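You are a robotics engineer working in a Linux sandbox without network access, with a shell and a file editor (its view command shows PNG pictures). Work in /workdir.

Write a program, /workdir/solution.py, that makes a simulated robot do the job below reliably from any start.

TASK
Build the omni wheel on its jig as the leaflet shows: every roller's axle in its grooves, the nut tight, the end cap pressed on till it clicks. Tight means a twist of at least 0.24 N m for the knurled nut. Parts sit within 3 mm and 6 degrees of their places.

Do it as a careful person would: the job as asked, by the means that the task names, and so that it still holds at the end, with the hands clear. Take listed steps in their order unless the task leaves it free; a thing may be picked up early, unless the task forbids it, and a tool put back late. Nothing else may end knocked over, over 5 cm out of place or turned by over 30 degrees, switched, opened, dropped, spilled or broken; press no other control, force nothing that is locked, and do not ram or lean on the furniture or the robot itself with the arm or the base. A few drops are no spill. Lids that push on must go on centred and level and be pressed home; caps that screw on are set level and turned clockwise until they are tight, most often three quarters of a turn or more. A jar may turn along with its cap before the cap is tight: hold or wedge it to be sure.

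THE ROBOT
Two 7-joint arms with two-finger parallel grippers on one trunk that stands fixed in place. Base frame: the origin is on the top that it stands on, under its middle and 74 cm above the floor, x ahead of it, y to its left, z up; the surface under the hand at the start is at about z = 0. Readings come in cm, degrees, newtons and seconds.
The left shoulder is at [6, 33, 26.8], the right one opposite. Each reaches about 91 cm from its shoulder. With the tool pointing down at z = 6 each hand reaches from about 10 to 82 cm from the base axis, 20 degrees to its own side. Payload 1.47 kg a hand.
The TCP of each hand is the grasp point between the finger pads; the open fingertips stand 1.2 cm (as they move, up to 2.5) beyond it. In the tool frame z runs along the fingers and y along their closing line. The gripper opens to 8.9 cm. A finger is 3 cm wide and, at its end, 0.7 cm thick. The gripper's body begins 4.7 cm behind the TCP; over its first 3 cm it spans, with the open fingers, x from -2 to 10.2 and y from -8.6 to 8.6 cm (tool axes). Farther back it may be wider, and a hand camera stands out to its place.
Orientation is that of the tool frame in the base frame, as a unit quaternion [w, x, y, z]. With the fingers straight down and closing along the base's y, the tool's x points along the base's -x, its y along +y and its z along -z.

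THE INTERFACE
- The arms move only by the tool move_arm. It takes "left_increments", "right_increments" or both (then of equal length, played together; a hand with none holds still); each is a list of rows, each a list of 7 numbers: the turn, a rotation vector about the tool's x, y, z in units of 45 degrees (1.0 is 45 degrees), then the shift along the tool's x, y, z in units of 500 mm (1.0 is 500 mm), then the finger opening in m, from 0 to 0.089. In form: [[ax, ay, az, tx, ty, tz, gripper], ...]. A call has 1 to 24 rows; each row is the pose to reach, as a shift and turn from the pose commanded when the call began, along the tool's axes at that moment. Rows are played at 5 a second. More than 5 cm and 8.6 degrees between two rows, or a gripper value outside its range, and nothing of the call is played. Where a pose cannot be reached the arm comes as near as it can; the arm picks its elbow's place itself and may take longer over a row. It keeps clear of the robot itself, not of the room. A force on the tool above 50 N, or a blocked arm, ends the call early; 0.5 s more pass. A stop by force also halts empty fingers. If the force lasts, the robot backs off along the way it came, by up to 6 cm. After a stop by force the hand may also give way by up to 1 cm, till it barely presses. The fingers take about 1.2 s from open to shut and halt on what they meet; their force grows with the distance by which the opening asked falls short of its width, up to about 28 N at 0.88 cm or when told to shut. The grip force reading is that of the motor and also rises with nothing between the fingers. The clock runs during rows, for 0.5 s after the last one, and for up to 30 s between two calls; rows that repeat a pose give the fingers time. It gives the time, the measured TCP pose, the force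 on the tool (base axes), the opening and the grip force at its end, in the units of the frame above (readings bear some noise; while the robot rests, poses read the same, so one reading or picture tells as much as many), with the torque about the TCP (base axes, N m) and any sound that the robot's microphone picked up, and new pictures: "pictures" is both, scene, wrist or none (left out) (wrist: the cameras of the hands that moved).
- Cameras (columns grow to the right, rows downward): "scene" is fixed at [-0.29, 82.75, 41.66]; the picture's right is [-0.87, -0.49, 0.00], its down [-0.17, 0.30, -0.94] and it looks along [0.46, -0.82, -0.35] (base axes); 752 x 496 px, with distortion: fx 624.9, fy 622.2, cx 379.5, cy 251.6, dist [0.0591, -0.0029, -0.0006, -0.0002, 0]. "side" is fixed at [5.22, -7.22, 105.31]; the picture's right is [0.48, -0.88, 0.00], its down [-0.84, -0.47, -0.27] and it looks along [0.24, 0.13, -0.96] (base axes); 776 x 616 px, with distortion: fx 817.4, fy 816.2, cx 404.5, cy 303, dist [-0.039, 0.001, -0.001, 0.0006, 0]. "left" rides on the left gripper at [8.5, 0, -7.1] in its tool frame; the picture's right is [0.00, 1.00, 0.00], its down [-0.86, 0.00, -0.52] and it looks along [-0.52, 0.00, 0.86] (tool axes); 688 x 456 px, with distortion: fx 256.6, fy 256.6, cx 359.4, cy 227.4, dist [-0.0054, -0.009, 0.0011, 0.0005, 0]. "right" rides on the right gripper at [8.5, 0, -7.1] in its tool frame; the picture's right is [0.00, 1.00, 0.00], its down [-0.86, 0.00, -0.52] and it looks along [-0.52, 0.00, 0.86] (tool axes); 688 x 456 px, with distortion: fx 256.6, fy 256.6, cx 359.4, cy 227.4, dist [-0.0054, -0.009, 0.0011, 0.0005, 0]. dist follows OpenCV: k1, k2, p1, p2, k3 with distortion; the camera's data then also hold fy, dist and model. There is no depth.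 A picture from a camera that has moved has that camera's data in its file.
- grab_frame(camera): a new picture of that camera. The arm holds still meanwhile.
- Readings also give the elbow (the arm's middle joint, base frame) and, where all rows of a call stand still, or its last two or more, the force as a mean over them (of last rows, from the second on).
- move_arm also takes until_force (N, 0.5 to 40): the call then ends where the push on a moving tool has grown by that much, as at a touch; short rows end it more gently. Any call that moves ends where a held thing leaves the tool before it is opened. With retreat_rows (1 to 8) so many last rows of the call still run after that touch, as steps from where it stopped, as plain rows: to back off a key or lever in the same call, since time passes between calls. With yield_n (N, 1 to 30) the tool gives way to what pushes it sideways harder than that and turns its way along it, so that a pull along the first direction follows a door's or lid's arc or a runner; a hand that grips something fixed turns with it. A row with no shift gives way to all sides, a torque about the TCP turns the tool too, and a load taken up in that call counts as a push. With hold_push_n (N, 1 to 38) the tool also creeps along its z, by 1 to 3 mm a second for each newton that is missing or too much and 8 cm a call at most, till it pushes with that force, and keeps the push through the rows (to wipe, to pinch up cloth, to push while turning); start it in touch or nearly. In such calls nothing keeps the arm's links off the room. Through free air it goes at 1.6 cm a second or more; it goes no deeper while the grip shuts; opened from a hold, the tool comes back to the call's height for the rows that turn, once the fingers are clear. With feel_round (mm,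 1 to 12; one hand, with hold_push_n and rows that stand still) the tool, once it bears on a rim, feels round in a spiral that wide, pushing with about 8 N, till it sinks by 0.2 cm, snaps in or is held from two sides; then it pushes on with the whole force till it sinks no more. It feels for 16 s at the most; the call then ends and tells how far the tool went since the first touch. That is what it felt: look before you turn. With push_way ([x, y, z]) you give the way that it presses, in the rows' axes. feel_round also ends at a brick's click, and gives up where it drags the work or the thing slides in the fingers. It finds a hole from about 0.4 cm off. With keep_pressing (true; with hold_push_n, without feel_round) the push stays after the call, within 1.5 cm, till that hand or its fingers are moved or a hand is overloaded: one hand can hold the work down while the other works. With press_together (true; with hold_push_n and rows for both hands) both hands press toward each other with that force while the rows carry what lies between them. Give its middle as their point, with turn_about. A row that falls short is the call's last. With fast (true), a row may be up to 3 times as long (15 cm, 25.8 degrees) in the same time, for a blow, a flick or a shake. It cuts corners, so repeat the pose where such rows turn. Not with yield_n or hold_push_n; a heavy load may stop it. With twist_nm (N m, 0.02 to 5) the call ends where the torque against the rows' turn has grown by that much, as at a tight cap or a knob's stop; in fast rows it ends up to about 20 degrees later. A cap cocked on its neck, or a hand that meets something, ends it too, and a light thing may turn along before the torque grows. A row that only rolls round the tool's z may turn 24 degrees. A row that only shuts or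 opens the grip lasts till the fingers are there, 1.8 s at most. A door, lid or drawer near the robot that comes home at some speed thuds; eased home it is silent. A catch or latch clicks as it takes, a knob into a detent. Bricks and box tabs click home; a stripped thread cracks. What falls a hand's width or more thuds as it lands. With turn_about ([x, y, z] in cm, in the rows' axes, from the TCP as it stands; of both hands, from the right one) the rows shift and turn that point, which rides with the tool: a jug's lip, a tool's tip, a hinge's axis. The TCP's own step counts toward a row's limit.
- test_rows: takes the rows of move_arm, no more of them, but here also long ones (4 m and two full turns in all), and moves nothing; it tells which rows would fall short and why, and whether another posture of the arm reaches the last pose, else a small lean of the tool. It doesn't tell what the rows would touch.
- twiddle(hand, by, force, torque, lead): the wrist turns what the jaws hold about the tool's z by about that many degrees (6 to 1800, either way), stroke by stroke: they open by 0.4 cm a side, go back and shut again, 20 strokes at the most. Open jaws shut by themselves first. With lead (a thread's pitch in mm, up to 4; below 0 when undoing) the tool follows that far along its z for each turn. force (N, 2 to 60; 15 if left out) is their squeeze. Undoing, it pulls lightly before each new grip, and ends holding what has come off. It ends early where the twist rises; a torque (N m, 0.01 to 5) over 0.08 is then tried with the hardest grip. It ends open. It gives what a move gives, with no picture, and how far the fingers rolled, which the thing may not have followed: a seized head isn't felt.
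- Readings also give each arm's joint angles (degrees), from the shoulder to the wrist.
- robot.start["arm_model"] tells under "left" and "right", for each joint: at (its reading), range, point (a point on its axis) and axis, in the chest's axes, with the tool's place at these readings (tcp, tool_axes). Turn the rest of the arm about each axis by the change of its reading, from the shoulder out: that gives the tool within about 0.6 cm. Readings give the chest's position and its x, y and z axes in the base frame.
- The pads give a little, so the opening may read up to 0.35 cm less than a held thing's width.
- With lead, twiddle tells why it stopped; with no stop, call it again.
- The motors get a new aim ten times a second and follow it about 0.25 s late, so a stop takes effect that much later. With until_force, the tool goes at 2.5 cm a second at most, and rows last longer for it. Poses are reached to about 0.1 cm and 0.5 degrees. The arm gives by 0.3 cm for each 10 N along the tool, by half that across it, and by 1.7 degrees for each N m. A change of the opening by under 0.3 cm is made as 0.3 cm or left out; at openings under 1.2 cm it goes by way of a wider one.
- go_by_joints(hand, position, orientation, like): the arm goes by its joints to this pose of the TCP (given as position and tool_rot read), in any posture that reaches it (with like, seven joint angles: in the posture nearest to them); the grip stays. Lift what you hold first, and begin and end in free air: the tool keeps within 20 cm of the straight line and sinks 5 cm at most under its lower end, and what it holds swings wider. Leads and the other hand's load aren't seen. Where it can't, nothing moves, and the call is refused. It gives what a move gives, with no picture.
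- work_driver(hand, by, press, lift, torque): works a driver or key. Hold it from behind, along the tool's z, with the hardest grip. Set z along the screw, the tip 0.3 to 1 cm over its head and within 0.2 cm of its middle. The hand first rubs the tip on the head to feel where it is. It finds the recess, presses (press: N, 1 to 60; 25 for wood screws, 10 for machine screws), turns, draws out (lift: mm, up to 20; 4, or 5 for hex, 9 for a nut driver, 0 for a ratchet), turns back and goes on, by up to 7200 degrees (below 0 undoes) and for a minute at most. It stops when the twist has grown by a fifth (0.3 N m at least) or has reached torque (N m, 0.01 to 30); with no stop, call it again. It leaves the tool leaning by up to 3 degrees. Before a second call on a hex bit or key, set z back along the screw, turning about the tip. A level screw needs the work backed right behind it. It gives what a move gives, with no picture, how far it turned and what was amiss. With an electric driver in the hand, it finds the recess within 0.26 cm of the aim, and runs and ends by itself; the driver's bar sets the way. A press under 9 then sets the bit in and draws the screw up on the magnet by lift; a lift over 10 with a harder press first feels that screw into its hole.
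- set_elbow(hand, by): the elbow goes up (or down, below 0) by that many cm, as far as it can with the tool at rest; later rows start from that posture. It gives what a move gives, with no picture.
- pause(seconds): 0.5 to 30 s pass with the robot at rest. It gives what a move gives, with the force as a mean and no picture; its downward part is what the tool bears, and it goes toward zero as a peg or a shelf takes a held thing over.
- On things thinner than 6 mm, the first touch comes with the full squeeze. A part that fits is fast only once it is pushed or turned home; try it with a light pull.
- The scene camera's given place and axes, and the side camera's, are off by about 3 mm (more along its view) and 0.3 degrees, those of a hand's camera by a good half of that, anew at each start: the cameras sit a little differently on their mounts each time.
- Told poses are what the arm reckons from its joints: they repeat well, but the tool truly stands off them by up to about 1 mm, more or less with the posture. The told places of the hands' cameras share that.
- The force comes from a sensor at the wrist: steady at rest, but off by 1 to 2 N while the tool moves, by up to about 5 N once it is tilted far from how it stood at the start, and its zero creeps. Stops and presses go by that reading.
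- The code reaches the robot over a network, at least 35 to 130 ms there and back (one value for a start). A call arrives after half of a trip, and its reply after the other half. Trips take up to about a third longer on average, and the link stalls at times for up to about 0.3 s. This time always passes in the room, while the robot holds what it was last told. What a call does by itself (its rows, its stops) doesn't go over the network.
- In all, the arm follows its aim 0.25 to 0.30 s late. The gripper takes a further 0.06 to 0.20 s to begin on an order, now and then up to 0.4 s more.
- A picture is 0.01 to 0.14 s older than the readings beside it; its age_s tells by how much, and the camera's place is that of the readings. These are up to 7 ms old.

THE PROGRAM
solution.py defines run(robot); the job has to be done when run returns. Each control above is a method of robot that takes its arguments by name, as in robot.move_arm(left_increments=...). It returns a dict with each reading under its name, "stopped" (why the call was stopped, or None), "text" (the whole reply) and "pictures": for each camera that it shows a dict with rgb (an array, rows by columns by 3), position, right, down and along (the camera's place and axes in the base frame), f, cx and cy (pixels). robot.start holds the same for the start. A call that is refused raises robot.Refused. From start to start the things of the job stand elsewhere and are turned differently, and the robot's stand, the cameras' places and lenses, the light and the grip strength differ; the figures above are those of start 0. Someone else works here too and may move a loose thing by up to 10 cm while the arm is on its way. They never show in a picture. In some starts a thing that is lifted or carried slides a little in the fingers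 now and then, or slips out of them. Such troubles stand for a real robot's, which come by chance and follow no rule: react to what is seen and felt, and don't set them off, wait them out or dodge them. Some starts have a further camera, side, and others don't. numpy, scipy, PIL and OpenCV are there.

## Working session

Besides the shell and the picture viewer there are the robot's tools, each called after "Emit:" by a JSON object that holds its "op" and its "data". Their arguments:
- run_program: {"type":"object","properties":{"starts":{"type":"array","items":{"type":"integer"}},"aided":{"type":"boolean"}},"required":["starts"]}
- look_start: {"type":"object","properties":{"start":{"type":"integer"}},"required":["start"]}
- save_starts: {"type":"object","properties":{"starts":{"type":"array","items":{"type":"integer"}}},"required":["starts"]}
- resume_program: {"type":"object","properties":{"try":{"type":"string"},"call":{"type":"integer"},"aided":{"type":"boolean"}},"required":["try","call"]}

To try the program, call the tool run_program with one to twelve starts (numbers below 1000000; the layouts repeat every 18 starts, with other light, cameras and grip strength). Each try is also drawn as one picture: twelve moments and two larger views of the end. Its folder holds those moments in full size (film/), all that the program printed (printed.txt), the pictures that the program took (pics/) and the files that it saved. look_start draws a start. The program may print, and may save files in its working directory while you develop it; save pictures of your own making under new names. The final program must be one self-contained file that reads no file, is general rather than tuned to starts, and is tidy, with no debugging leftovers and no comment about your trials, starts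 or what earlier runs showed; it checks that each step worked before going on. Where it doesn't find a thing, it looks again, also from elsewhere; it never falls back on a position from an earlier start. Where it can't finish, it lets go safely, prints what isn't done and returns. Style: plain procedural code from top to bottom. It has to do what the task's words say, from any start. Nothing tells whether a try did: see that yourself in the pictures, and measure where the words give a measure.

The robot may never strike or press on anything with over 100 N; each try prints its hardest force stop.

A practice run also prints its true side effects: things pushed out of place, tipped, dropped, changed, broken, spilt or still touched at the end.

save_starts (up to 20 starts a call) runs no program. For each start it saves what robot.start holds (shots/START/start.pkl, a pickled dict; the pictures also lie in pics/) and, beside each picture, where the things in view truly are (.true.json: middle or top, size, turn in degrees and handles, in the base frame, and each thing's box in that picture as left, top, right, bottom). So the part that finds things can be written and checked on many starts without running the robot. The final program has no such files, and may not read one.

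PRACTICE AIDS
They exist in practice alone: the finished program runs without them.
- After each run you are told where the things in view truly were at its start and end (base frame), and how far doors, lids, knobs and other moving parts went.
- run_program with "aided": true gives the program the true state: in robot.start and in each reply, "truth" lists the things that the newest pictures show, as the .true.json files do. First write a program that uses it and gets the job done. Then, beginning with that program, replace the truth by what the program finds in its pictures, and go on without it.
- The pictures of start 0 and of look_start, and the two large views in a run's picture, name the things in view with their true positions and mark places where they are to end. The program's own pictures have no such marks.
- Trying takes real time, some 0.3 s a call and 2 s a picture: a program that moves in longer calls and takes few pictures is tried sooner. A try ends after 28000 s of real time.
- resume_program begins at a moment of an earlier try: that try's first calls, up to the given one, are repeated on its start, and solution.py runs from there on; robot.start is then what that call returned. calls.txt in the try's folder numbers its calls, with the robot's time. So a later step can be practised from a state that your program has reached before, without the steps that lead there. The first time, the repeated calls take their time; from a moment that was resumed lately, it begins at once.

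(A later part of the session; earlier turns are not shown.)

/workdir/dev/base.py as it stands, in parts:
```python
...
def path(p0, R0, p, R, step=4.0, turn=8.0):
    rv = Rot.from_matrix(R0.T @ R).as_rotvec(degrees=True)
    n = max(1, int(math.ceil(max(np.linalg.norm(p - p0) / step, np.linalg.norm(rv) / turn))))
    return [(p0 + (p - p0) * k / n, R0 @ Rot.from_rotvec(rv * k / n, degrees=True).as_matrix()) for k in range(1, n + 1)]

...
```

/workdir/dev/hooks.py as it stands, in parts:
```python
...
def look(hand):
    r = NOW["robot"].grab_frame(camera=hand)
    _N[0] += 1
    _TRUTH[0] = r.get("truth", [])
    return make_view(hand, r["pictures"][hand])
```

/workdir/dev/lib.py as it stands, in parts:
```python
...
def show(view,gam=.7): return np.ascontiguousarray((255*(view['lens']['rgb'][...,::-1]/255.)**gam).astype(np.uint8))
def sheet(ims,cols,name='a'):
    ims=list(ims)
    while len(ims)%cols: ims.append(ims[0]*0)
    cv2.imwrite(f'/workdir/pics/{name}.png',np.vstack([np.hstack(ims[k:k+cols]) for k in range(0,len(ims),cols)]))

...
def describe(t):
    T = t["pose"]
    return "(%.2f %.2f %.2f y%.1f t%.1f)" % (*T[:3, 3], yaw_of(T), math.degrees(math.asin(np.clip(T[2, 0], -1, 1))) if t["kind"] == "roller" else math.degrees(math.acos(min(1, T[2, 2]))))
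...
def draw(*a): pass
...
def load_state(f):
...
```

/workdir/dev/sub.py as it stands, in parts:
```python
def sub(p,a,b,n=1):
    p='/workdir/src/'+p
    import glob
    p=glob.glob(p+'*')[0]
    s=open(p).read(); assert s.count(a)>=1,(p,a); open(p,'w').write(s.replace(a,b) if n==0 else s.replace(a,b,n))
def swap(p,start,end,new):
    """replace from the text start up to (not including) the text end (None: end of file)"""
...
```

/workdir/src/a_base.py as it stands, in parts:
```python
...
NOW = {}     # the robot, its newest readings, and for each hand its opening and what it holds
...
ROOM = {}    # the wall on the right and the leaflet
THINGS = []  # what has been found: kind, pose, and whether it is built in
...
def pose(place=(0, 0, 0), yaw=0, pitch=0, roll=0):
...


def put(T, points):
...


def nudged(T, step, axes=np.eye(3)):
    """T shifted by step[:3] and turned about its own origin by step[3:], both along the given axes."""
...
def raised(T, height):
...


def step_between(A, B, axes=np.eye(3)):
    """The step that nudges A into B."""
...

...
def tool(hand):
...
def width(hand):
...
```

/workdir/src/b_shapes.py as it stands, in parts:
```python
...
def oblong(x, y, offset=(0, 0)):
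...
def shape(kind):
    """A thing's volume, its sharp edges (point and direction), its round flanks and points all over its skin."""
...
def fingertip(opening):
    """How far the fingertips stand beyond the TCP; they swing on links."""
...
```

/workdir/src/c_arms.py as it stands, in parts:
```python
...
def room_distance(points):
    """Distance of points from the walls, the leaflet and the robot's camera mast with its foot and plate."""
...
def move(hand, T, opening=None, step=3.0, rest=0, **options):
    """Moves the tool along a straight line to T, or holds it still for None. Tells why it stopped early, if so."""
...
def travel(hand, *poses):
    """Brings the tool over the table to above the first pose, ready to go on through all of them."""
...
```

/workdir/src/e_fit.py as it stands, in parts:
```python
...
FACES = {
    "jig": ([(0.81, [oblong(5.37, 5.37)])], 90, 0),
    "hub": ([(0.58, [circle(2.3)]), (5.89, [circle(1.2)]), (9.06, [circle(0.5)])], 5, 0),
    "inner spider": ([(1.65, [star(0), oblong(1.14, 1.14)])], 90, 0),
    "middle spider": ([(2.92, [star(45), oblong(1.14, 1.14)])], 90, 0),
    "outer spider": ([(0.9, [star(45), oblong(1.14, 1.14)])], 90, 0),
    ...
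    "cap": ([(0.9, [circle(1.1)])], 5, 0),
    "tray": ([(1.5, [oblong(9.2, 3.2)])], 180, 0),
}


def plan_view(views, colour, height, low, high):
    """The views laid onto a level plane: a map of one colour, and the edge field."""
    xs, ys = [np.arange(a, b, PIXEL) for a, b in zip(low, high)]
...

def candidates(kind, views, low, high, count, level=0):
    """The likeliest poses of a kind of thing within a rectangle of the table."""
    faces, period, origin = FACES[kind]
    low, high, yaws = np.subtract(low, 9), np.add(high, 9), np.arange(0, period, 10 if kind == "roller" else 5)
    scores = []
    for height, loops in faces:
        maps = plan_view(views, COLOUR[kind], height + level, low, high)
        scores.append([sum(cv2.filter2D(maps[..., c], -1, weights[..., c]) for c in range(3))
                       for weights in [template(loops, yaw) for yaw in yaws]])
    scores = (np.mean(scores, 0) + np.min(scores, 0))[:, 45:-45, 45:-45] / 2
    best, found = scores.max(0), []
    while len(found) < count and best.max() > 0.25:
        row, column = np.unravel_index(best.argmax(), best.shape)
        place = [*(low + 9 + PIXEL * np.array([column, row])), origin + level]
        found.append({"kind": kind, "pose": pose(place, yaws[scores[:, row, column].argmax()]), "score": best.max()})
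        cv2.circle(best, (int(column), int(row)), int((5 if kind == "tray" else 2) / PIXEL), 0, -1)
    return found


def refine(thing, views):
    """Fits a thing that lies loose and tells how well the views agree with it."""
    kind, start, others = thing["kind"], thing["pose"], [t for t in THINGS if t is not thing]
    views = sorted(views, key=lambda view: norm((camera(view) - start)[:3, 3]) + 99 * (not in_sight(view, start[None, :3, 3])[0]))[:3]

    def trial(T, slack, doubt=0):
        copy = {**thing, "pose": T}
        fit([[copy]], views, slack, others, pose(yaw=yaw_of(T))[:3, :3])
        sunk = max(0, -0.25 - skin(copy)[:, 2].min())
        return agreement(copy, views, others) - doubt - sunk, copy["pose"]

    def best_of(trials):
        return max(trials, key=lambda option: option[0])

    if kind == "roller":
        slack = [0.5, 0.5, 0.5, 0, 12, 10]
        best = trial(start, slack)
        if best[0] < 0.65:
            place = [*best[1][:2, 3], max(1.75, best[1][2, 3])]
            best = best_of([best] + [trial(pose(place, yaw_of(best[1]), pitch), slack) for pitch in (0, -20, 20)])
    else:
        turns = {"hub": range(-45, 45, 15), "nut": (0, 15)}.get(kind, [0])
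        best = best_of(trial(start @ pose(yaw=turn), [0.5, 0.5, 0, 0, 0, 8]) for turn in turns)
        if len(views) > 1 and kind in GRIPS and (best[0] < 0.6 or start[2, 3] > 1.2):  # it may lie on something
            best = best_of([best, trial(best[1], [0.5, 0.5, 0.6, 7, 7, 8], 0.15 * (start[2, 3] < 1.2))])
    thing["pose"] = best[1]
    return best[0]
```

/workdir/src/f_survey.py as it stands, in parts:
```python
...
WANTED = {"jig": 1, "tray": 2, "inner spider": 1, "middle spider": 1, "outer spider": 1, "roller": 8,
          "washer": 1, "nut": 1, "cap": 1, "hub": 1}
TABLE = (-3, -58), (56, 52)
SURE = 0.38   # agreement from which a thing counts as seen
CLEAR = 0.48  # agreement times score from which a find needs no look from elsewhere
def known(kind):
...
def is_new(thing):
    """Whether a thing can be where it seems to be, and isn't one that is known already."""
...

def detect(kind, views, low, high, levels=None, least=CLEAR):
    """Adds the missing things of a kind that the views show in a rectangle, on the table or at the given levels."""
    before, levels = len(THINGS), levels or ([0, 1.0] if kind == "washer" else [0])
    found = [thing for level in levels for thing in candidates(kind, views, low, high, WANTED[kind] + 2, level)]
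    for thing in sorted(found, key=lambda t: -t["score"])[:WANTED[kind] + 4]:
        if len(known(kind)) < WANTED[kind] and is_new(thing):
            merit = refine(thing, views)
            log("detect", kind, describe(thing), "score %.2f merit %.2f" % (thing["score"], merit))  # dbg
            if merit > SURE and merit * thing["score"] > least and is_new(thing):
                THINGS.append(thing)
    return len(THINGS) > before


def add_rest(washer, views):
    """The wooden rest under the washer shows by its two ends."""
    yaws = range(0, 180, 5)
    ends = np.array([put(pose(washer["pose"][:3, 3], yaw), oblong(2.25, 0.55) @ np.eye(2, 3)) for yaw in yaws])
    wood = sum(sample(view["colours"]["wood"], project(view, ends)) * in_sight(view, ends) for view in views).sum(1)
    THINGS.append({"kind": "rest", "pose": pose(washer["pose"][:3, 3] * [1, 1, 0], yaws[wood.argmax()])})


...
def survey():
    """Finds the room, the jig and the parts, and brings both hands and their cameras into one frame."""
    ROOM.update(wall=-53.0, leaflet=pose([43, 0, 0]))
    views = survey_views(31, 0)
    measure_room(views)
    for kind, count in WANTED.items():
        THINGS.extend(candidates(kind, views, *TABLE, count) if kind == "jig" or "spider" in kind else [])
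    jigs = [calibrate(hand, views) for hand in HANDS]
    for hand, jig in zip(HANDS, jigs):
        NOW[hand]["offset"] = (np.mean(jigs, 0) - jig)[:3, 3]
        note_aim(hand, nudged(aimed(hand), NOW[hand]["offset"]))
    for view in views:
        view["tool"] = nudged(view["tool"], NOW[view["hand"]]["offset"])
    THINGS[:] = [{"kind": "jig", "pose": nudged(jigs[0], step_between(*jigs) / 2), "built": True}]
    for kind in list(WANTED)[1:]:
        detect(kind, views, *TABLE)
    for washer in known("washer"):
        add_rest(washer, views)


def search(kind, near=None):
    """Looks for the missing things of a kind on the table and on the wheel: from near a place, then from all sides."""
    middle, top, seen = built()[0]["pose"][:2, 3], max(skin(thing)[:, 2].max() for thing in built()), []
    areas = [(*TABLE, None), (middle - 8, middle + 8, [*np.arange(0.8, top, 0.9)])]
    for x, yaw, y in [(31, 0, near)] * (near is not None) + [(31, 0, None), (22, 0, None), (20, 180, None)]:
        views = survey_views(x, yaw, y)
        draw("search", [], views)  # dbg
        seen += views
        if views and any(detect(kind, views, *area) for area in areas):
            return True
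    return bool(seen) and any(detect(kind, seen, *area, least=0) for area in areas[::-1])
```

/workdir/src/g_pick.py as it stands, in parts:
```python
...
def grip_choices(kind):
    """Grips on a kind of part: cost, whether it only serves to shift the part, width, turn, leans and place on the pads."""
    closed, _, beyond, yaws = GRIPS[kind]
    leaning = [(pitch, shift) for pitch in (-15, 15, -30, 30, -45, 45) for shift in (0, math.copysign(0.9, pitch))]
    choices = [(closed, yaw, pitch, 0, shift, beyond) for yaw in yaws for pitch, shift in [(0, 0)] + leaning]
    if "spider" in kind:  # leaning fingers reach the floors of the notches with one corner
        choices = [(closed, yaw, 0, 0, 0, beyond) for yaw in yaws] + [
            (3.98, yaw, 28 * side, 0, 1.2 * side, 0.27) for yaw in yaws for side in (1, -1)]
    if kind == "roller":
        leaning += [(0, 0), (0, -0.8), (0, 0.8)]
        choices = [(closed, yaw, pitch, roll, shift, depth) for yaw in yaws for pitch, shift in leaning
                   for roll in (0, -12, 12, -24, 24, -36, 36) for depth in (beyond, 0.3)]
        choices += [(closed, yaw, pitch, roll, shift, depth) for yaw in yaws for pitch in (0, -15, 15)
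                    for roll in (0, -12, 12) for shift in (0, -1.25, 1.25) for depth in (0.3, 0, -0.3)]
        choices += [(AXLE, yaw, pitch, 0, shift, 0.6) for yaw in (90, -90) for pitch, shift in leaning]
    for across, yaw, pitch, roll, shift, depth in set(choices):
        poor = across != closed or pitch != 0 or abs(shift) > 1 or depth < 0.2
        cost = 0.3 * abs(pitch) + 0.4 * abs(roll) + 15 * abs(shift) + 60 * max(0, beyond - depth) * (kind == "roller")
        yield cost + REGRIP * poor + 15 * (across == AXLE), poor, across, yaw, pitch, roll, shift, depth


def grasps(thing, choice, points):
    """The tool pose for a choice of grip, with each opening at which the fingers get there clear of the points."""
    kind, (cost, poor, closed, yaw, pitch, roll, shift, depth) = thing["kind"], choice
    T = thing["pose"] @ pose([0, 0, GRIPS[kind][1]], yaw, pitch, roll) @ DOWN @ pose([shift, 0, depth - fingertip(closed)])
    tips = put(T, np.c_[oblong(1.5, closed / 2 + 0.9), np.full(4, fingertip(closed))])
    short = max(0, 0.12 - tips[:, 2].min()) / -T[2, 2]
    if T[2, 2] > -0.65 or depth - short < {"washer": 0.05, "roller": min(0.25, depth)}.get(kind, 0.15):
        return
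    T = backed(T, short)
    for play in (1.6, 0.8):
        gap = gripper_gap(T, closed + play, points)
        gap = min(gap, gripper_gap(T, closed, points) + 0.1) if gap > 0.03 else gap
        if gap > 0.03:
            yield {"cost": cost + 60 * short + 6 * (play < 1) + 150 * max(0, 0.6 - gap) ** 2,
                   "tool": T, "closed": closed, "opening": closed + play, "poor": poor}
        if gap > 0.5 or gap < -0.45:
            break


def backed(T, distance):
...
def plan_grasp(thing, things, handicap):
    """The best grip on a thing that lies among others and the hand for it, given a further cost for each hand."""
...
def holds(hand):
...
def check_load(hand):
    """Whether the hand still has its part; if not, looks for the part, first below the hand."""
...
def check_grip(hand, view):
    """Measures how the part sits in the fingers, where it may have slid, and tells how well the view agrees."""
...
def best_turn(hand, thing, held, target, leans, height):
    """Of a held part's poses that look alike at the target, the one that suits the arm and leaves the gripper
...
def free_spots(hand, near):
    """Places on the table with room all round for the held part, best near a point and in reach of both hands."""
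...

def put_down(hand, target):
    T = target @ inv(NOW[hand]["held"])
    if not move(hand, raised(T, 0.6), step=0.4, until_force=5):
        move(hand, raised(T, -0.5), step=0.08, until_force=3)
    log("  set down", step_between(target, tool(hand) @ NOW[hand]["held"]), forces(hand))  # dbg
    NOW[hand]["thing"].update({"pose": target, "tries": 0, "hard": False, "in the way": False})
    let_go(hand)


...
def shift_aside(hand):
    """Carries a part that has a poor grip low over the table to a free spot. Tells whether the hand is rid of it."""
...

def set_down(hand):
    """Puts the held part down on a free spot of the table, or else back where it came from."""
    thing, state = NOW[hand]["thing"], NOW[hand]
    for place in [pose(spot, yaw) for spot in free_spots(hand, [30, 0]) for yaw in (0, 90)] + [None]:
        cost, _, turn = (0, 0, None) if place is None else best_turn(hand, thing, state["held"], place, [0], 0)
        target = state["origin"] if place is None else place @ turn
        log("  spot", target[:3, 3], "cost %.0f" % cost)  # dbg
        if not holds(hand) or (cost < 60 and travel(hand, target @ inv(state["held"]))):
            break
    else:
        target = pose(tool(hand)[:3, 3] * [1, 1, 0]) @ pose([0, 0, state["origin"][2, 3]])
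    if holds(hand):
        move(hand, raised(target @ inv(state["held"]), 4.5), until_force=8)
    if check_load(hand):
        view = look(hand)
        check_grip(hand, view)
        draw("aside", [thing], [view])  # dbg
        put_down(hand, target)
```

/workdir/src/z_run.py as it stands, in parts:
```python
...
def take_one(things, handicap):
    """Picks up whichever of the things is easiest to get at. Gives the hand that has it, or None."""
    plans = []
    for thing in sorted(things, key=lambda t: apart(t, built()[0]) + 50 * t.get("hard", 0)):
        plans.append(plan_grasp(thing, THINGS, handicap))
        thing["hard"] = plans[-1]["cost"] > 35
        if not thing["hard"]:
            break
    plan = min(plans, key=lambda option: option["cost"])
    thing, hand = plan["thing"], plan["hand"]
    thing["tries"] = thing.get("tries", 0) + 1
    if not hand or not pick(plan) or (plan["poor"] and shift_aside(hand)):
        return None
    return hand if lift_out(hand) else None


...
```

```bash
cd /workdir && cat dev/hooks.py dev/lib.py dev/sub.py dev/cat.py dev/ev.py; cat /tmp/x.py; ls runs | tail -20; ls runs/026_start43 | head -50
```

```text
# ---- dev hooks
import pickle, time, os
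np.set_printoptions(precision=2, suppress=True, linewidth=220)
_LOG = open("log.txt", "w")
_N = [0]
_TRUTH = [[]]
_T0 = time.time()
_NAMES = {'drive hub': 'hub', 'clamp washer': 'washer', 'knurled nut': 'nut', 'end cap': 'cap', 'roller holder': 'tray', 'washer rest': 'rest'}
_MID = {'hub': 4.53, 'inner spider': .825, 'middle spider': 1.46, 'outer spider': .44, 'washer': .2, 'nut': .7, 'cap': .8, 'roller': 0}
def log(*a):
    print("[%d t%.0f r%.0f]" % (_N[0], NOW["reply"].get("clock", 0), time.time() - _T0), *a, file=_LOG, flush=True)
def describe(t):
    T = t["pose"]
    return "(%.2f %.2f %.2f y%.1f t%.1f)" % (*T[:3, 3], yaw_of(T), math.degrees(math.asin(np.clip(T[2, 0], -1, 1))) if t["kind"] == "roller" else math.degrees(math.acos(min(1, T[2, 2]))))
def versus(t):
    ts = [u for u in _TRUTH[0] if _NAMES.get(u["name"], u["name"]) == t["kind"]]
    if not ts: return ""
    c = put(t["pose"], [0, 0, _MID[t["kind"]]])
    u = min(ts, key=lambda u: norm(c - u["centre"]))
    return "| true-est %s dyaw %.1f tilt %s" % (u["centre"] - c, (u["yaw"] - yaw_of(t["pose"]) + 45) % 90 - 45, u.get("tilt"))
def forces(h):
    return "F %s M %s w %.2f" % (NOW["reply"][h + "_force"], NOW["reply"][h + "_wrist_torque"], width(h))
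def draw(name, things, views):
    ims = []
    for v in views:
        pts = [project(v, put(t["pose"], visible_edges(t, v, THINGS)[0])) for t in things]
        al = np.vstack(pts + [np.zeros((0, 2))])
        if not len(al): al = np.array([[0, 0], [688, 456.]])
        lo, hi = al.min(0), al.max(0); mid = (lo + hi) / 2; s = 600 / max(130, max(hi - lo) + 30)
        A = np.array([[s, 0, 300 - s * mid[0]], [0, s, 300 - s * mid[1]]])
        im = cv2.warpAffine((255 * (v["lens"]["rgb"][..., ::-1] / 255.) ** .65).astype(np.uint8), A, (600, 600), flags=cv2.INTER_CUBIC)
        for k, P in enumerate(pts):
            for p in P: cv2.circle(im, tuple(np.round((p * s + A[:, 2]) * 8).astype(int)), 7, (0, 255, 0) if k == 0 else (0, 255, 255), -1, 16, 3)
        cv2.putText(im, "%d %s" % (_N[0], name), (5, 20), 0, .6, (0, 0, 255), 2)
        ims.append(im)
    for k, im in enumerate(ims): cv2.imwrite("d%03d_%s%d.jpg" % (_N[0], name, k), im)
    pickle.dump({"views": [{k: v[k] for k in ("hand", "tool", "opening", "lens")} for v in views], "things": things, "state": _state(), "truth": _TRUTH[0]}, open("d%03d_%s.pkl" % (_N[0], name), "wb"))
def _state():
    return {"NOW": {k: v for k, v in NOW.items() if k not in ("robot", "reply", "heard")}, "reply": {k: v for k, v in NOW["reply"].items() if k != "pictures"}, "ARM": ARM, "MOUNT": MOUNT, "ROOM": ROOM, "THINGS": THINGS, "N": _N[0]}
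def checkpoint(name):
    log("checkpoint", name)
    pickle.dump(_state(), open("c%03d.pkl" % _N[0], "wb"))
def restore():
    if not RESUME: return False
    s = pickle.load(open(RESUME, "rb"))
    NOW.update(s["NOW"]); ARM.update(s["ARM"]); MOUNT.update(s["MOUNT"]); ROOM.update(s["ROOM"]); THINGS[:] = s["THINGS"]; _N[0] = s["N"]
    NOW["reply"] = s["reply"]
    for h in HANDS: NOW[h].setdefault("aim", tool(h))
    for t, step in zip(built()[1:], ORDER): t.setdefault("step", step)
    return True
def _extra(r):
    return " | ".join(l for l in r["text"].splitlines() if not l.startswith(("clock", "left_", "right_", "chest", "left joints", "right joints", "head pan")))
_call = call
def call(name, **a):
    try:
        r = _call(name, **a)
    except NOW["robot"].Refused as e:
        _N[0] += REFUSED_COUNTS
        log("      REFUSED", name, str(e)[:200])
        raise
    _N[0] += 1
    ex = _extra(r)
    if ex or r["stopped"]:
        log("      %s stopped=%s | %s" % (name, r["stopped"], ex[:500]))
    return r
REFUSED_COUNTS = 0
def look(hand):
    r = NOW["robot"].grab_frame(camera=hand)
    _N[0] += 1
    _TRUTH[0] = r.get("truth", [])
    return make_view(hand, r["pictures"][hand])
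import pickle,glob,sys,time,os
for f in sorted(glob.glob('/workdir/src/*.py')): exec(open(f).read())
np.set_printoptions(precision=2,suppress=True,linewidth=200)
NAMES={'drive hub':'hub','clamp washer':'washer','knurled nut':'nut','end cap':'cap','roller holder':'tray','washer rest':'rest'}
def truth_thing(t):
    k=NAMES.get(t['name'],t['name']);c=np.array(t['centre'],float)
    if k=='roller': return {'kind':k,'pose':pose(c,t['yaw']+90),'tilt':t.get('tilt')}
    c[2]=1.0 if k=='washer' else 0
    return {'kind':k,'pose':pose(c,t['yaw'])}
def load_survey(f):
    d=pickle.load(open(f,'rb'))
    NOW.update(reply=d['start'],left={'opening':8.9,'offset':np.zeros(3)},right={'opening':8.9,'offset':np.zeros(3)});load_arms(d['start']);load_cameras(d['start'])
    views=[];truth={}
    for v in d['views']:
        NOW['reply']=v['reply'];views.append(make_view(v['hand'],v['pic']))
        for t in v['truth']: truth[(t['name'],tuple(t['centre']))]=truth_thing(t)
    return views,list(truth.values())
SURVEYS=sorted(glob.glob('/workdir/runs/00[678]_*/survey.pkl'))
def show(view,gam=.7): return np.ascontiguousarray((255*(view['lens']['rgb'][...,::-1]/255.)**gam).astype(np.uint8))
def sheet(ims,cols,name='a'):
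    ims=list(ims)
    while len(ims)%cols: ims.append(ims[0]*0)
    cv2.imwrite(f'/workdir/pics/{name}.png',np.vstack([np.hstack(ims[k:k+cols]) for k in range(0,len(ims),cols)]))

def log(*a): print(*a)
def describe(t):
    T = t["pose"]
    return "(%.2f %.2f %.2f y%.1f t%.1f)" % (*T[:3, 3], yaw_of(T), math.degrees(math.asin(np.clip(T[2, 0], -1, 1))) if t["kind"] == "roller" else math.degrees(math.acos(min(1, T[2, 2]))))
def versus(t): return ""
def draw(*a): pass
def checkpoint(*a): pass
def load_state(f):
    d=pickle.load(open(f if f.startswith('/') else '/workdir/runs/'+f,'rb')); s=d.get('state',d)
    NOW.update(s["NOW"]); ARM.update(s["ARM"]); MOUNT.update(s["MOUNT"]); ROOM.update(s["ROOM"]); THINGS[:] = s["THINGS"]; NOW['reply']=s['reply']
    views=[]
    for v in d.get('views',[]):
        image = cv2.GaussianBlur(v['lens']["rgb"].astype(np.float32) / 255, (0, 0), 0.7)
        views.append({**v,'image':image,'gradients':gradients(image),'colours':colour_maps(v['hand'],image)})
    return views,d.get('things'),d.get('truth')
def sub(p,a,b,n=1):
    p='/workdir/src/'+p
    import glob
    p=glob.glob(p+'*')[0]
    s=open(p).read(); assert s.count(a)>=1,(p,a); open(p,'w').write(s.replace(a,b) if n==0 else s.replace(a,b,n))
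def swap(p,start,end,new):
    """replace from the text start up to (not including) the text end (None: end of file)"""
    import glob
    p=glob.glob('/workdir/src/'+p+'*')[0]
    s=open(p).read(); i=s.index(start); j=len(s) if end is None else s.index(end,i+1)
    open(p,'w').write(s[:i]+new+s[j:])
import sys,glob,cv2,numpy as np
# cat.py size cols files... -> pics/a.png
size,cols=int(sys.argv[1]),int(sys.argv[2])
fs=[f for p in sys.argv[3:] for f in sorted(glob.glob('/workdir/runs/'+p))]
ims=[cv2.imread(f) for f in fs]
ims=[cv2.resize(i,(size,int(size*ims[0].shape[0]/ims[0].shape[1])),interpolation=cv2.INTER_AREA) for i in ims]
while len(ims)%cols: ims.append(ims[0]*0)
cv2.imwrite('/workdir/pics/a.png',np.vstack([np.hstack(ims[k:k+cols]) for k in range(0,len(ims),cols)]))
print([f.split('/')[-1] for f in fs])
import sys,re,glob
# ev.py run [from to] : notable events, or everything in a range of calls
def short(l):
    l=re.sub(r'^\[(\d+) t\d+ r\d+\]\s+',r'\1 ',l.rstrip()).replace('array','').replace('np.float64','')
    l=re.sub(r'stopped=(.*?) \| \1',r'stopped=\1',l)
    l=l.replace("the force on the tool changed by as much as was asked; the commanded pose now lies on the row's line, as far along as the tool got","FORCE")
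    return re.sub(r'\s+',' ',l).replace('[ ','[').replace(' ]',']')[:W]
W=190
for d in sorted(glob.glob('/workdir/runs/'+sys.argv[1])):
    print('==',d.split('/')[-1])
    seen={}
    for l in open(d+'/log.txt'):
        m=re.match(r'\[(\d+) ',l)
        if not m: continue
        n=int(m.group(1))
        if len(sys.argv)>2:
            if int(sys.argv[2])<=n<=int(sys.argv[3]) and not re.search(r'checkpoint|stopped in row \d+ \(\w+ hand\): the force on the tool changed by as much as was asked(?!.*heard)',l): print(short(l))
            continue
        note=re.search(r'LOST|REFUSED|park:|travel:|heard|out of reach|left the|blocked|above 50|(wiggle|feel) to|NOTE',l)
        mm=re.search(r'merit (-?[\d.]+)',l)
        if mm and 'detect' not in l and float(mm.group(1))<0.48: note=True
        v=re.search(r'  (grip|placed|set down) \[([^\]]*)\]',l)
        if v:
            a=[abs(float(x)) for x in v.group(2).split()]
            if max(a[:3])>0.26 or max(a[3:])>3.5: note=True
        if note:
            key=re.sub(r'[-\d. ]+','',short(l))[:22]
            seen[key]=seen.get(key,0)+1
            if seen[key]<=(1 if re.search('REFUSED|park|travel',l) else 3): print(short(l))
    print('   repeats:',{k:v for k,v in seen.items() if v>3 or (v>1 and re.search('REFUSED|park|travel',k))})
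def build_wheel():
    rng=np.random.default_rng(int(abs(THINGS[3]["pose"][0,3])*1000))
    for kind in ["cap","nut","washer","hub"]:
        for _ in range(4):
            hand=take_one(loose(kind),{}) if loose(kind) else None
            if hand: break
        if not hand: continue
        thing=NOW[hand]["thing"]
        spot=free_spots(hand,[30,-22])[0]
        T=nudged(aimed(hand),[*(spot[:2]-aimed(hand)[:2,3]),0])
        travel(hand,T)
        a=rng.uniform(0,6.28)
        move(hand,nudged(aimed(hand),[5*math.cos(a),5*math.sin(a),0,0,0,20]),opening=NOW[hand]["closed"]+0.3,step=1.2)
        NOW[hand]["thing"]=None; forget(thing); move(hand,None,8.9)
        call("pause",seconds=3)
    views=survey_views(31,0)
    draw("dropped",[],views)
    truth={}
    for v in (1,):
        pass
    seen=[]
    for hand,y in (("left",21),("right",-5),("right",-30)):
        travel(hand,pose([31,y,29],0,26)@DOWN); look(hand); seen+=_TRUTH[0]
    for name in ("end cap","knurled nut","clamp washer","drive hub"):
        us=[u for u in seen if u["name"]==name]
        if not us: print(name,"not seen"); continue
        u=us[0]; print(name,u["centre"],u["yaw"],u["tilt"],u["size"])
        hand="left" if u["centre"][1]>0 else "right"
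        T=pose([*u["centre"][:2],9],0)@DOWN
        if travel(hand,T) and not move(hand,T):
            draw(name.split()[1],[],[look(hand)]+side_look(hand))
    raise RuntimeError("done")
017_start39
017_start40
017_start41
017_start42
018_start42
019_start42
020_start42
021_start0
022_start42
023_start43
023_start44
023_start46
023_start48
023_start49
023_start51
023_start52
023_start53
024_start46
025_start48
026_start43
calls.txt
d051_pick.pkl
d051_pick0.jpg
d064_pick.pkl
d064_pick0.jpg
d077_pick.pkl
d077_pick0.jpg
d092_pick.pkl
d092_pick0.jpg
d092_pick1.jpg
d114_dropped.pkl
d114_dropped0.jpg
d114_dropped1.jpg
d114_dropped2.jpg
d114_dropped3.jpg
d114_dropped4.jpg
d114_dropped5.jpg
d127_cap.pkl
d127_cap0.jpg
d127_cap1.jpg
d133_nut.pkl
d133_nut0.jpg
d133_nut1.jpg
d139_washer.pkl
d139_washer0.jpg
d139_washer1.jpg
d145_hub.pkl
d145_hub0.jpg
d145_hub1.jpg
film
film.png
log.txt
pics
printed.txt
solution.py
```

```bash
cd /workdir && cp -r src /tmp/src_bak4 && cat > /tmp/e.py <<'EOF'
exec(open('/workdir/dev/sub.py').read())
sub('e_', '''    "tray": ([(1.5, [oblong(9.2, 3.2)])], 180, 0),
}
''', '''    "tray": ([(1.5, [oblong(9.2, 3.2)])], 180, 0),
}
# Parts that may have toppled: the height of their origin when they lie, and their half profile.
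LYING = {"hub": (2.3, [(0, 2.3), (0.6, 2.3), (0.6, 1.1), (5.9, 1.1), (5.9, 0.5), (9, 0.5)]),
         "washer": (1.9, [(0, 1.9), (0.4, 1.9)]), "nut": (1.7, [(0, 1.7), (1.4, 1.7)]), "cap": (1.09, [(0, 1.09), (1.5, 1.09)])}
''')
swap('e_', 'def candidates(', '    scores = []', '''def candidates(kind, views, low, high, count, level=0, lying=False):
    """The likeliest poses of a kind of thing within a rectangle of the table."""
    faces, period, origin = FACES[kind]
    if lying:
        origin, profile = LYING[kind]
        faces, period = [(0.85 * origin, [np.vstack([profile, np.multiply(profile[::-1], [1, -1])])])], 360
    low, high, yaws = np.subtract(low, 9), np.add(high, 9), np.arange(0, period, 10 if kind == "roller" or lying else 5)
''')
sub('e_', '''        found.append({"kind": kind, "pose": pose(place, yaws[scores[:, row, column].argmax()]), "score": best.max()})
''', '''        found.append({"kind": kind, "pose": pose(place, yaws[scores[:, row, column].argmax()], 90 * lying), "score": best.max()})
''')
sub('e_', '''    else:
        turns = {"hub": range''', '''    elif toppled(thing):
        tilts = (0, 12, -12) if kind == "hub" else (0,)
        best = best_of(trial(nudged(start, [0, 0, 0, *np.cross([0, 0, tilt], start[:3, 2])]) @ pose(yaw=turn), [0.5] * 3 + [8] * 3, 0.05)
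                       for tilt in tilts for turn in (0, -15, 15, 30))
    else:
        turns = {"hub": range''')
sub('e_', '''def refine(thing''', '''def toppled(thing):
    return thing["pose"][2, 2] < 0.7


def refine(thing''')
swap('f_', 'def detect(', 'def add_rest', '''def detect(kind, views, low, high, levels, least=CLEAR, fallen=False):
    """Adds the missing things of a kind that the views show in a rectangle, standing or lying at the given levels."""
    before, finds = len(THINGS), []
    for lying in [False] + [True] * (fallen and kind in LYING):
        found = [thing for level in levels for thing in candidates(kind, views, low, high, WANTED[kind] + 2, level, lying)]
        found = sorted(found, key=lambda t: -t["score"])[:WANTED[kind] + 4]
        finds += [(refine(thing, views), thing) for thing in found if is_new(thing)]
    for merit, thing in sorted(finds, key=lambda find: -find[0] * find[1]["score"]):
        log("detect", kind, describe(thing), "score %.2f merit %.2f" % (thing["score"], merit))  # dbg
        if len(known(kind)) < WANTED[kind] and merit > SURE and merit * thing["score"] > least and is_new(thing):
            THINGS.append(thing)
    return len(THINGS) > before


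''')
sub('f_', "detect(kind, views, *TABLE)\n", 'detect(kind, views, *TABLE, [1.0 * (kind == "washer")])\n')
sub('f_', "areas = [(*TABLE, None),", "areas = [(*TABLE, [0, 1.0]),")
sub('f_', "detect(kind, views, *area)", "detect(kind, views, *area, fallen=True)")
sub('f_', "detect(kind, seen, *area, least=0)", "detect(kind, seen, *area, least=0, fallen=True)")
EOF
python3 /tmp/e.py
cat > dev/u1.py <<'EOF'
exec(open('/workdir/dev/lib.py').read())
for f in sorted(glob.glob('/workdir/runs/02[456]_*/d*_dropped.pkl')):
    print(f); print(''.join(l for l in open(os.path.dirname(f)+'/printed.txt') if l.startswith(('end cap','knurled','clamp','drive'))))
    views,_,truth=load_state(f)
    for kind in LYING:
        THINGS[:]=[t for t in THINGS if t['kind']!=kind]
    for kind in LYING:
        t0=time.time(); out=[]
        log=lambda *a: out.append(' '.join(map(str,a)))
        r=detect(kind,views,*TABLE,[0,1.0],fallen=True)
        print(r,'%.1fs'%(time.time()-t0)); print('\n'.join(out[:3]))
EOF
python3 dev/u1.py
```

```text
/workdir/runs/024_start46/d117_dropped.pkl
end cap [29.7, -20.0, 0.8] 77.0 0 [2.2, 2.2, 1.6]
knurled nut [37.1, -28.5, 0.7] -3.0 0 [3.4, 3.4, 1.4]
clamp washer [41.5, -19.2, 1.8] -84.0 90 [3.8, 3.8, 0.4]
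drive hub [35.3, -12.9, 3.1] -21.0 79 [4.7, 4.7, 9.1]

True 14.2s
detect hub (32.60 -16.46 2.23 y-18.0 t78.7) score 1.08 merit 0.61
detect hub (46.70 -14.09 2.92 y-33.1 t68.0) score 0.94 merit 0.39
detect hub (46.94 -14.17 2.64 y-30.6 t65.5) score 0.92 merit 0.39
False 7.6s
detect washer (47.61 20.12 3.25 y-179.9 t87.4) score 1.44 merit 0.36
detect washer (48.27 19.95 2.07 y-98.1 t85.1) score 1.42 merit 0.34
detect washer (48.08 18.54 2.35 y-98.0 t85.7) score 1.40 merit 0.28
True 8.2s
detect nut (37.06 -28.55 0.00 y-3.0 t0.0) score 1.58 merit 0.71
detect nut (37.03 -28.57 0.05 y-3.4 t2.0) score 1.25 merit 0.54
detect nut (22.25 15.35 1.62 y162.0 t87.0) score 1.14 merit 0.26
True 7.0s
detect cap (29.60 -20.03 0.00 y0.0 t0.0) score 1.68 merit 0.91
detect cap (29.61 -20.02 0.08 y0.0 t1.0) score 1.28 merit 0.76
detect cap (28.98 -20.11 0.87 y103.4 t92.8) score 1.48 merit 0.43
/workdir/runs/025_start48/d114_dropped.pkl
end cap [-1.3, 22.5, 1.1] 116.0 90 [2.2, 2.2, 1.6]
knurled nut [40.9, -28.1, 1.2] 66.0 162 [3.4, 3.4, 1.4]
clamp washer [38.9, -24.4, 0.2] 140.0 0 [3.8, 3.8, 0.4]
drive hub [32.0, -22.0, 4.5] -168.0 0 [4.7, 4.7, 9.1]

True 13.8s
detect hub (32.00 -22.14 0.00 y13.6 t0.0) score 1.07 merit 0.77
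detect hub (32.00 -22.16 0.05 y13.0 t0.3) score 0.74 merit 0.61
detect hub (47.79 -14.15 2.69 y-31.3 t66.8) score 0.95 merit 0.42
True 6.8s
detect washer (38.96 -24.54 0.00 y0.0 t0.0) score 1.53 merit 0.87
detect washer (38.94 -24.53 0.03 y0.0 t2.2) score 1.24 merit 0.72
detect washer (32.36 -21.88 0.87 y-2.6 t24.7) score 0.88 merit 0.52
True 8.2s
detect nut (40.80 -28.41 0.44 y3.6 t16.2) score 1.47 merit 0.44
detect nut (40.80 -28.41 0.44 y3.6 t16.3) score 1.32 merit 0.45
detect nut (25.63 -5.29 3.43 y102.1 t90.3) score 1.23 merit 0.24
True 7.4s
detect cap (-1.81 22.27 0.82 y83.4 t81.0) score 1.20 merit 0.56
detect cap (-1.28 22.49 0.00 y-0.0 t0.0) score 1.17 merit 0.40
detect cap (-1.06 23.03 1.34 y171.7 t95.4) score 0.69 merit 0.37
/workdir/runs/026_start43/d114_dropped.pkl
end cap [37.7, -27.9, 0.8] -4.0 0 [2.2, 2.2, 1.6]
knurled nut [27.1, -15.9, 0.7] 37.0 0 [3.4, 3.4, 1.4]
clamp washer [43.6, -27.1, 0.2] 71.0 0 [3.8, 3.8, 0.4]
drive hub [32.4, -11.1, 1.5] 127.0 102 [4.7, 4.7, 9.1]

True 13.5s
detect hub (32.83 -15.48 2.40 y-42.4 t101.3) score 1.07 merit 0.65
detect hub (32.83 -15.48 2.37 y-41.9 t101.1) score 1.03 merit 0.65
detect hub (47.45 -13.91 2.96 y-33.6 t69.7) score 0.92 merit 0.38
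True 6.5s
detect washer (43.65 -27.12 0.00 y0.0 t0.0) score 1.57 merit 0.82
detect washer (43.56 -27.14 0.15 y-0.0 t3.5) score 1.35 merit 0.69
detect washer (27.00 -15.86 0.50 y0.4 t17.7) score 1.13 merit 0.51
True 8.5s
detect nut (27.05 -15.96 0.00 y7.7 t0.0) score 1.46 merit 0.74
detect nut (27.05 -15.74 1.00 y9.7 t0.0) score 1.08 merit 0.41
detect nut (33.19 12.43 0.00 y9.1 t0.0) score 1.15 merit 0.29
True 6.5s
detect cap (37.67 -27.96 -0.00 y0.0 t0.0) score 1.68 merit 0.78
detect cap (37.66 -27.97 -0.01 y-0.0 t0.5) score 1.32 merit 0.63
detect cap (37.17 -28.50 1.46 y-122.9 t97.9) score 1.16 merit 0.35
```

```bash
cd /workdir && cat > dev/u2.py <<'EOF'
exec(open('/workdir/dev/lib.py').read())
views,_,truth=load_state('024_start46/d117_dropped.pkl')
print(ROOM)
for lying in (0,1):
  for t in candidates('washer',views,*TABLE,14,0,lying):
    s=describe(t); print(lying,s,round(t['score'],2),round(room_distance(t['pose'][:3,3]),1), round(refine(t,views),2) if norm(t['pose'][:2,3]-[41.5,-19.2])<3 else '',describe(t))
sheet([cv2.resize(show(v),(516,342)) for v in views],3)
EOF
python3 dev/u2.py
```

```text
{'wall': np.float64(-54.4), 'leaflet': array([[ 1.,  0.,  0., 48.],
       [ 0.,  1.,  0.,  5.],
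       [ 0.,  0.,  1.,  0.],
       [ 0.,  0.,  0.,  1.]])}
0 (37.20 -28.60 0.00 y0.0 t0.0) 0.86 12.6  (37.20 -28.60 0.00 y0.0 t0.0)
0 (25.20 9.20 0.00 y0.0 t0.0) 0.85 18.5  (25.20 9.20 0.00 y0.0 t0.0)
0 (49.60 -14.40 0.00 y0.0 t0.0) 0.82 -1.3  (49.60 -14.40 0.00 y0.0 t0.0)
0 (25.40 1.80 0.00 y0.0 t0.0) 0.82 18.3  (25.40 1.80 0.00 y0.0 t0.0)
0 (32.60 1.80 0.00 y0.0 t0.0) 0.82 12.5  (32.60 1.80 0.00 y0.0 t0.0)
0 (50.00 24.60 0.00 y0.0 t0.0) 0.79 -1.4  (50.00 24.60 0.00 y0.0 t0.0)
0 (34.60 -7.40 0.00 y0.0 t0.0) 0.78 10.9  (34.60 -7.40 0.00 y0.0 t0.0)
0 (36.40 -1.40 0.00 y0.0 t0.0) 0.75 9.4  (36.40 -1.40 0.00 y0.0 t0.0)
0 (42.80 -3.60 0.00 y0.0 t0.0) 0.75 4.2  (42.80 -3.60 0.00 y0.0 t0.0)
0 (50.00 3.20 0.00 y0.0 t0.0) 0.74 -1.6  (50.00 3.20 0.00 y0.0 t0.0)
0 (49.80 -4.20 0.00 y0.0 t0.0) 0.74 -1.5  (49.80 -4.20 0.00 y0.0 t0.0)
0 (29.00 5.60 0.00 y0.0 t0.0) 0.74 15.4  (29.00 5.60 0.00 y0.0 t0.0)
0 (3.40 -0.40 0.00 y0.0 t0.0) 0.73 -1.5  (3.40 -0.40 0.00 y0.0 t0.0)
0 (33.20 9.20 0.00 y0.0 t0.0) 0.73 12.0  (33.20 9.20 0.00 y0.0 t0.0)
1 (48.40 20.20 1.90 y180.0 t90.0) 1.42 0.8  (48.40 20.20 1.90 y180.0 t90.0)
1 (47.80 18.20 1.90 y0.0 t90.0) 1.37 1.3  (47.80 18.20 1.90 y0.0 t90.0)
1 (48.40 22.40 1.90 y180.0 t90.0) 1.37 0.8  (48.40 22.40 1.90 y180.0 t90.0)
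1 (48.00 24.40 1.90 y0.0 t90.0) 1.23 1.1  (48.00 24.40 1.90 y0.0 t90.0)
1 (48.20 16.20 1.90 y180.0 t90.0) 1.23 1.0  (48.20 16.20 1.90 y180.0 t90.0)
1 (21.20 -53.60 1.90 y-90.0 t90.0) 1.12 0.8  (21.20 -53.60 1.90 y-90.0 t90.0)
1 (18.60 -53.60 1.90 y-90.0 t90.0) 1.11 0.8  (18.60 -53.60 1.90 y-90.0 t90.0)
1 (16.40 -53.60 1.90 y-90.0 t90.0) 1.1 0.8  (16.40 -53.60 1.90 y-90.0 t90.0)
1 (47.80 -10.60 1.90 y174.8 t90.0) 1.09 1.3  (47.80 -10.60 1.90 y174.8 t90.0)
1 (52.40 1.00 1.90 y169.0 t90.0) 1.08 -2.4  (52.40 1.00 1.90 y169.0 t90.0)
1 (14.20 -53.60 1.90 y-90.0 t90.0) 1.07 0.8  (14.20 -53.60 1.90 y-90.0 t90.0)
1 (47.60 -8.60 1.90 y0.0 t90.0) 1.07 1.4  (47.60 -8.60 1.90 y0.0 t90.0)
1 (43.80 -53.00 1.90 y-90.0 t90.0) 1.07 1.4  (43.80 -53.00 1.90 y-90.0 t90.0)
1 (49.80 2.40 1.90 y-26.6 t90.0) 1.07 -0.3  (49.80 2.40 1.90 y-26.6 t90.0)
```

View /workdir/pics/a.png

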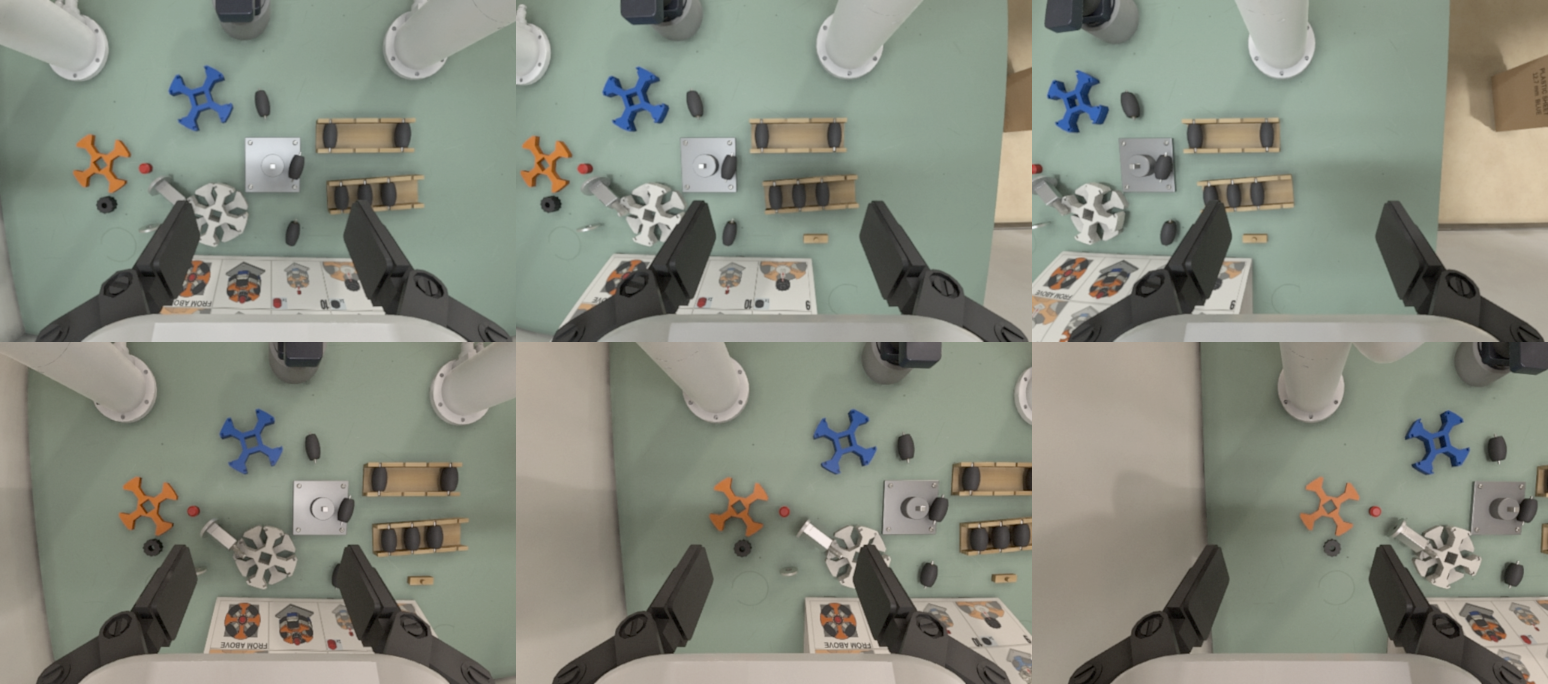

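```bash
cd /workdir && cat > /tmp/e.py <<'EOF'
exec(open('/workdir/dev/sub.py').read())
sub('e_', '''"washer": (1.9, [(0, 1.9), (0.4, 1.9)]), ''', '')
sub('g_', '''    if "spider" in kind:  # leaning''', '''    if kind in LYING:
        choices += [(closed, yaw, pitch, 0, 0, min(beyond, 0.7)) for yaw in yaws for pitch in (-70, -62, -55, 55, 62, 70)]
    if "spider" in kind:  # leaning''')
sub('g_', '''    T = backed(T, short)
''', '''    T, cost = backed(T, short), cost + 60 * short + 60 * abs(T[2, 1]) * toppled(thing)
''')
sub('g_', '''"cost": cost + 60 * short + 6''', '''"cost": cost + 6''')
sub('g_', '''def put_down(hand, target):
    T = target @ inv(NOW[hand]["held"])
''', '''def stance(hand):
    """The held part's pose in the tool frame. For one that was gripped lying, a pose that leans less from the tool
    and stands on the lowest point of part and fingers: let go like that, the part rocks onto its foot."""
    held, kind = NOW[hand]["held"], NOW[hand]["thing"]["kind"]
    lean = math.degrees(math.atan2(held[0, 2], -held[2, 2]))
    if kind not in LYING or abs(lean) < 48:
        return held
    frame = nudged(held, [0, 0, 0, 0, lean - math.copysign(42, lean), 0])
    tips = [[x, 0, fingertip(width(hand)) + 0.1] for x in (-1.6, 1.6)]
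    return frame @ pose([0, 0, put(inv(frame), np.vstack([put(held, shape(kind)["skin"]), tips]))[:, 2].min()])


def put_down(hand, target, held):
    T = target @ inv(held)
''')
sub('g_', '''step_between(target, tool(hand) @ NOW[hand]["held"]), forces''', '''step_between(target, tool(hand) @ held), forces''')
sub('g_', '''                put_down(hand, target)
            break''', '''                put_down(hand, target, NOW[hand]["held"])
            break''')
swap('g_', 'def set_down(', None, '''def set_down(hand):
    """Puts the held part down on a free spot of the table, or else back where it came from."""
    thing, state = NOW[hand]["thing"], NOW[hand]
    for place in [pose(spot, yaw) for spot in free_spots(hand, [30, 0]) for yaw in (0, 45)] + [None]:
        held = state["held"] if place is None else stance(hand)
        cost, _, turn = (0, 0, None) if place is None else best_turn(hand, thing, held, place, [0], 0)
        target = state["origin"] if place is None else place @ turn
        log("  spot", target[:3, 3], "cost %.0f" % cost)  # dbg
        if not holds(hand) or (cost < 60 and travel(hand, target @ inv(held))):
            break
    else:
        target = nudged(state["origin"], [*(tool(hand) - state["origin"])[:2, 3], 0])
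    if holds(hand):
        move(hand, raised(target @ inv(held), 4.5), until_force=8)
    if check_load(hand):
        view = look(hand)
        check_grip(hand, view)
        draw("aside", [thing], [view])  # dbg
        put_down(hand, target, state["held"] if place is None else stance(hand))


''')
sub('z_', '''(plan["poor"] and shift_aside(hand))''', '''(plan["poor"] and not toppled(thing) and shift_aside(hand))''')
EOF
python3 /tmp/e.py
cat > dev/u3.py <<'EOF'
exec(open('/workdir/dev/lib.py').read())
for f in sorted(glob.glob('/workdir/runs/02[456]_*/d*_dropped.pkl')):
    print(f)
    views,_,truth=load_state(f)
    for kind in ('hub','cap','nut'):
        THINGS[:]=[t for t in THINGS if t['kind']!=kind]
        log=lambda *a: None
        detect(kind,views,*TABLE,[0,1.0],fallen=True)
    log=print
    for t in THINGS:
        if t['kind'] in LYING and t['pose'][2,2]<0.99:
            t0=time.time(); p=plan_grasp(t,THINGS,{}); print(time.time()-t0)
            if p['hand']:
                h=p['hand']; NOW[h].update(thing=t,held=inv(p['tool'])@t['pose']); NOW['reply'][h+'_width']=p['closed']
                print(p['tool'][:3,2], stance(h))
                for s in free_spots(h,[30,0])[:3]:
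                    for y in (0,45): print(s,best_turn(h,t,stance(h),pose(s,y),[0],0)[:2])
                NOW[h]['thing']=None
EOF
python3 dev/u3.py
```

```text
/workdir/runs/024_start46/d117_dropped.pkl
plan hub (32.60 -16.46 2.23 y-18.0 t78.7) cost 400 None None
0.03414487838745117
/workdir/runs/025_start48/d114_dropped.pkl
plan cap (-1.81 22.27 0.82 y83.4 t81.0) cost 400 None None
0.34865903854370117
plan nut (40.80 -28.41 0.44 y3.6 t16.2) cost 54 right (array([0. , 0. , 2.9]), array([165.,   0.,   0.]), 5.06, '')
0.2612011432647705
[-0.24 -0.14 -0.96] [[ 0.97 -0.26 -0.    0.  ]
 [-0.26 -0.97 -0.    0.  ]
 [-0.    0.   -1.    2.95]
 [ 0.    0.    0.    1.  ]]
[19. -5.  0.] (np.float64(5.741129816978993), np.float64(2.0))
[19. -5.  0.] (np.float64(5.741129816978981), np.float64(2.0))
[ 29. -13.   0.] (np.float64(5.019699999810359), np.float64(1.8284594093636697))
[ 29. -13.   0.] (np.float64(5.019699999810361), np.float64(1.8284594093636697))
[43.  2.  0.] (np.float64(4.362496028490088), np.float64(2.0))
[43.  2.  0.] (np.float64(4.362496028490089), np.float64(2.0))
/workdir/runs/026_start43/d114_dropped.pkl
plan hub (32.83 -15.48 2.40 y-42.4 t101.3) cost 400 None None
0.024885177612304688
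```

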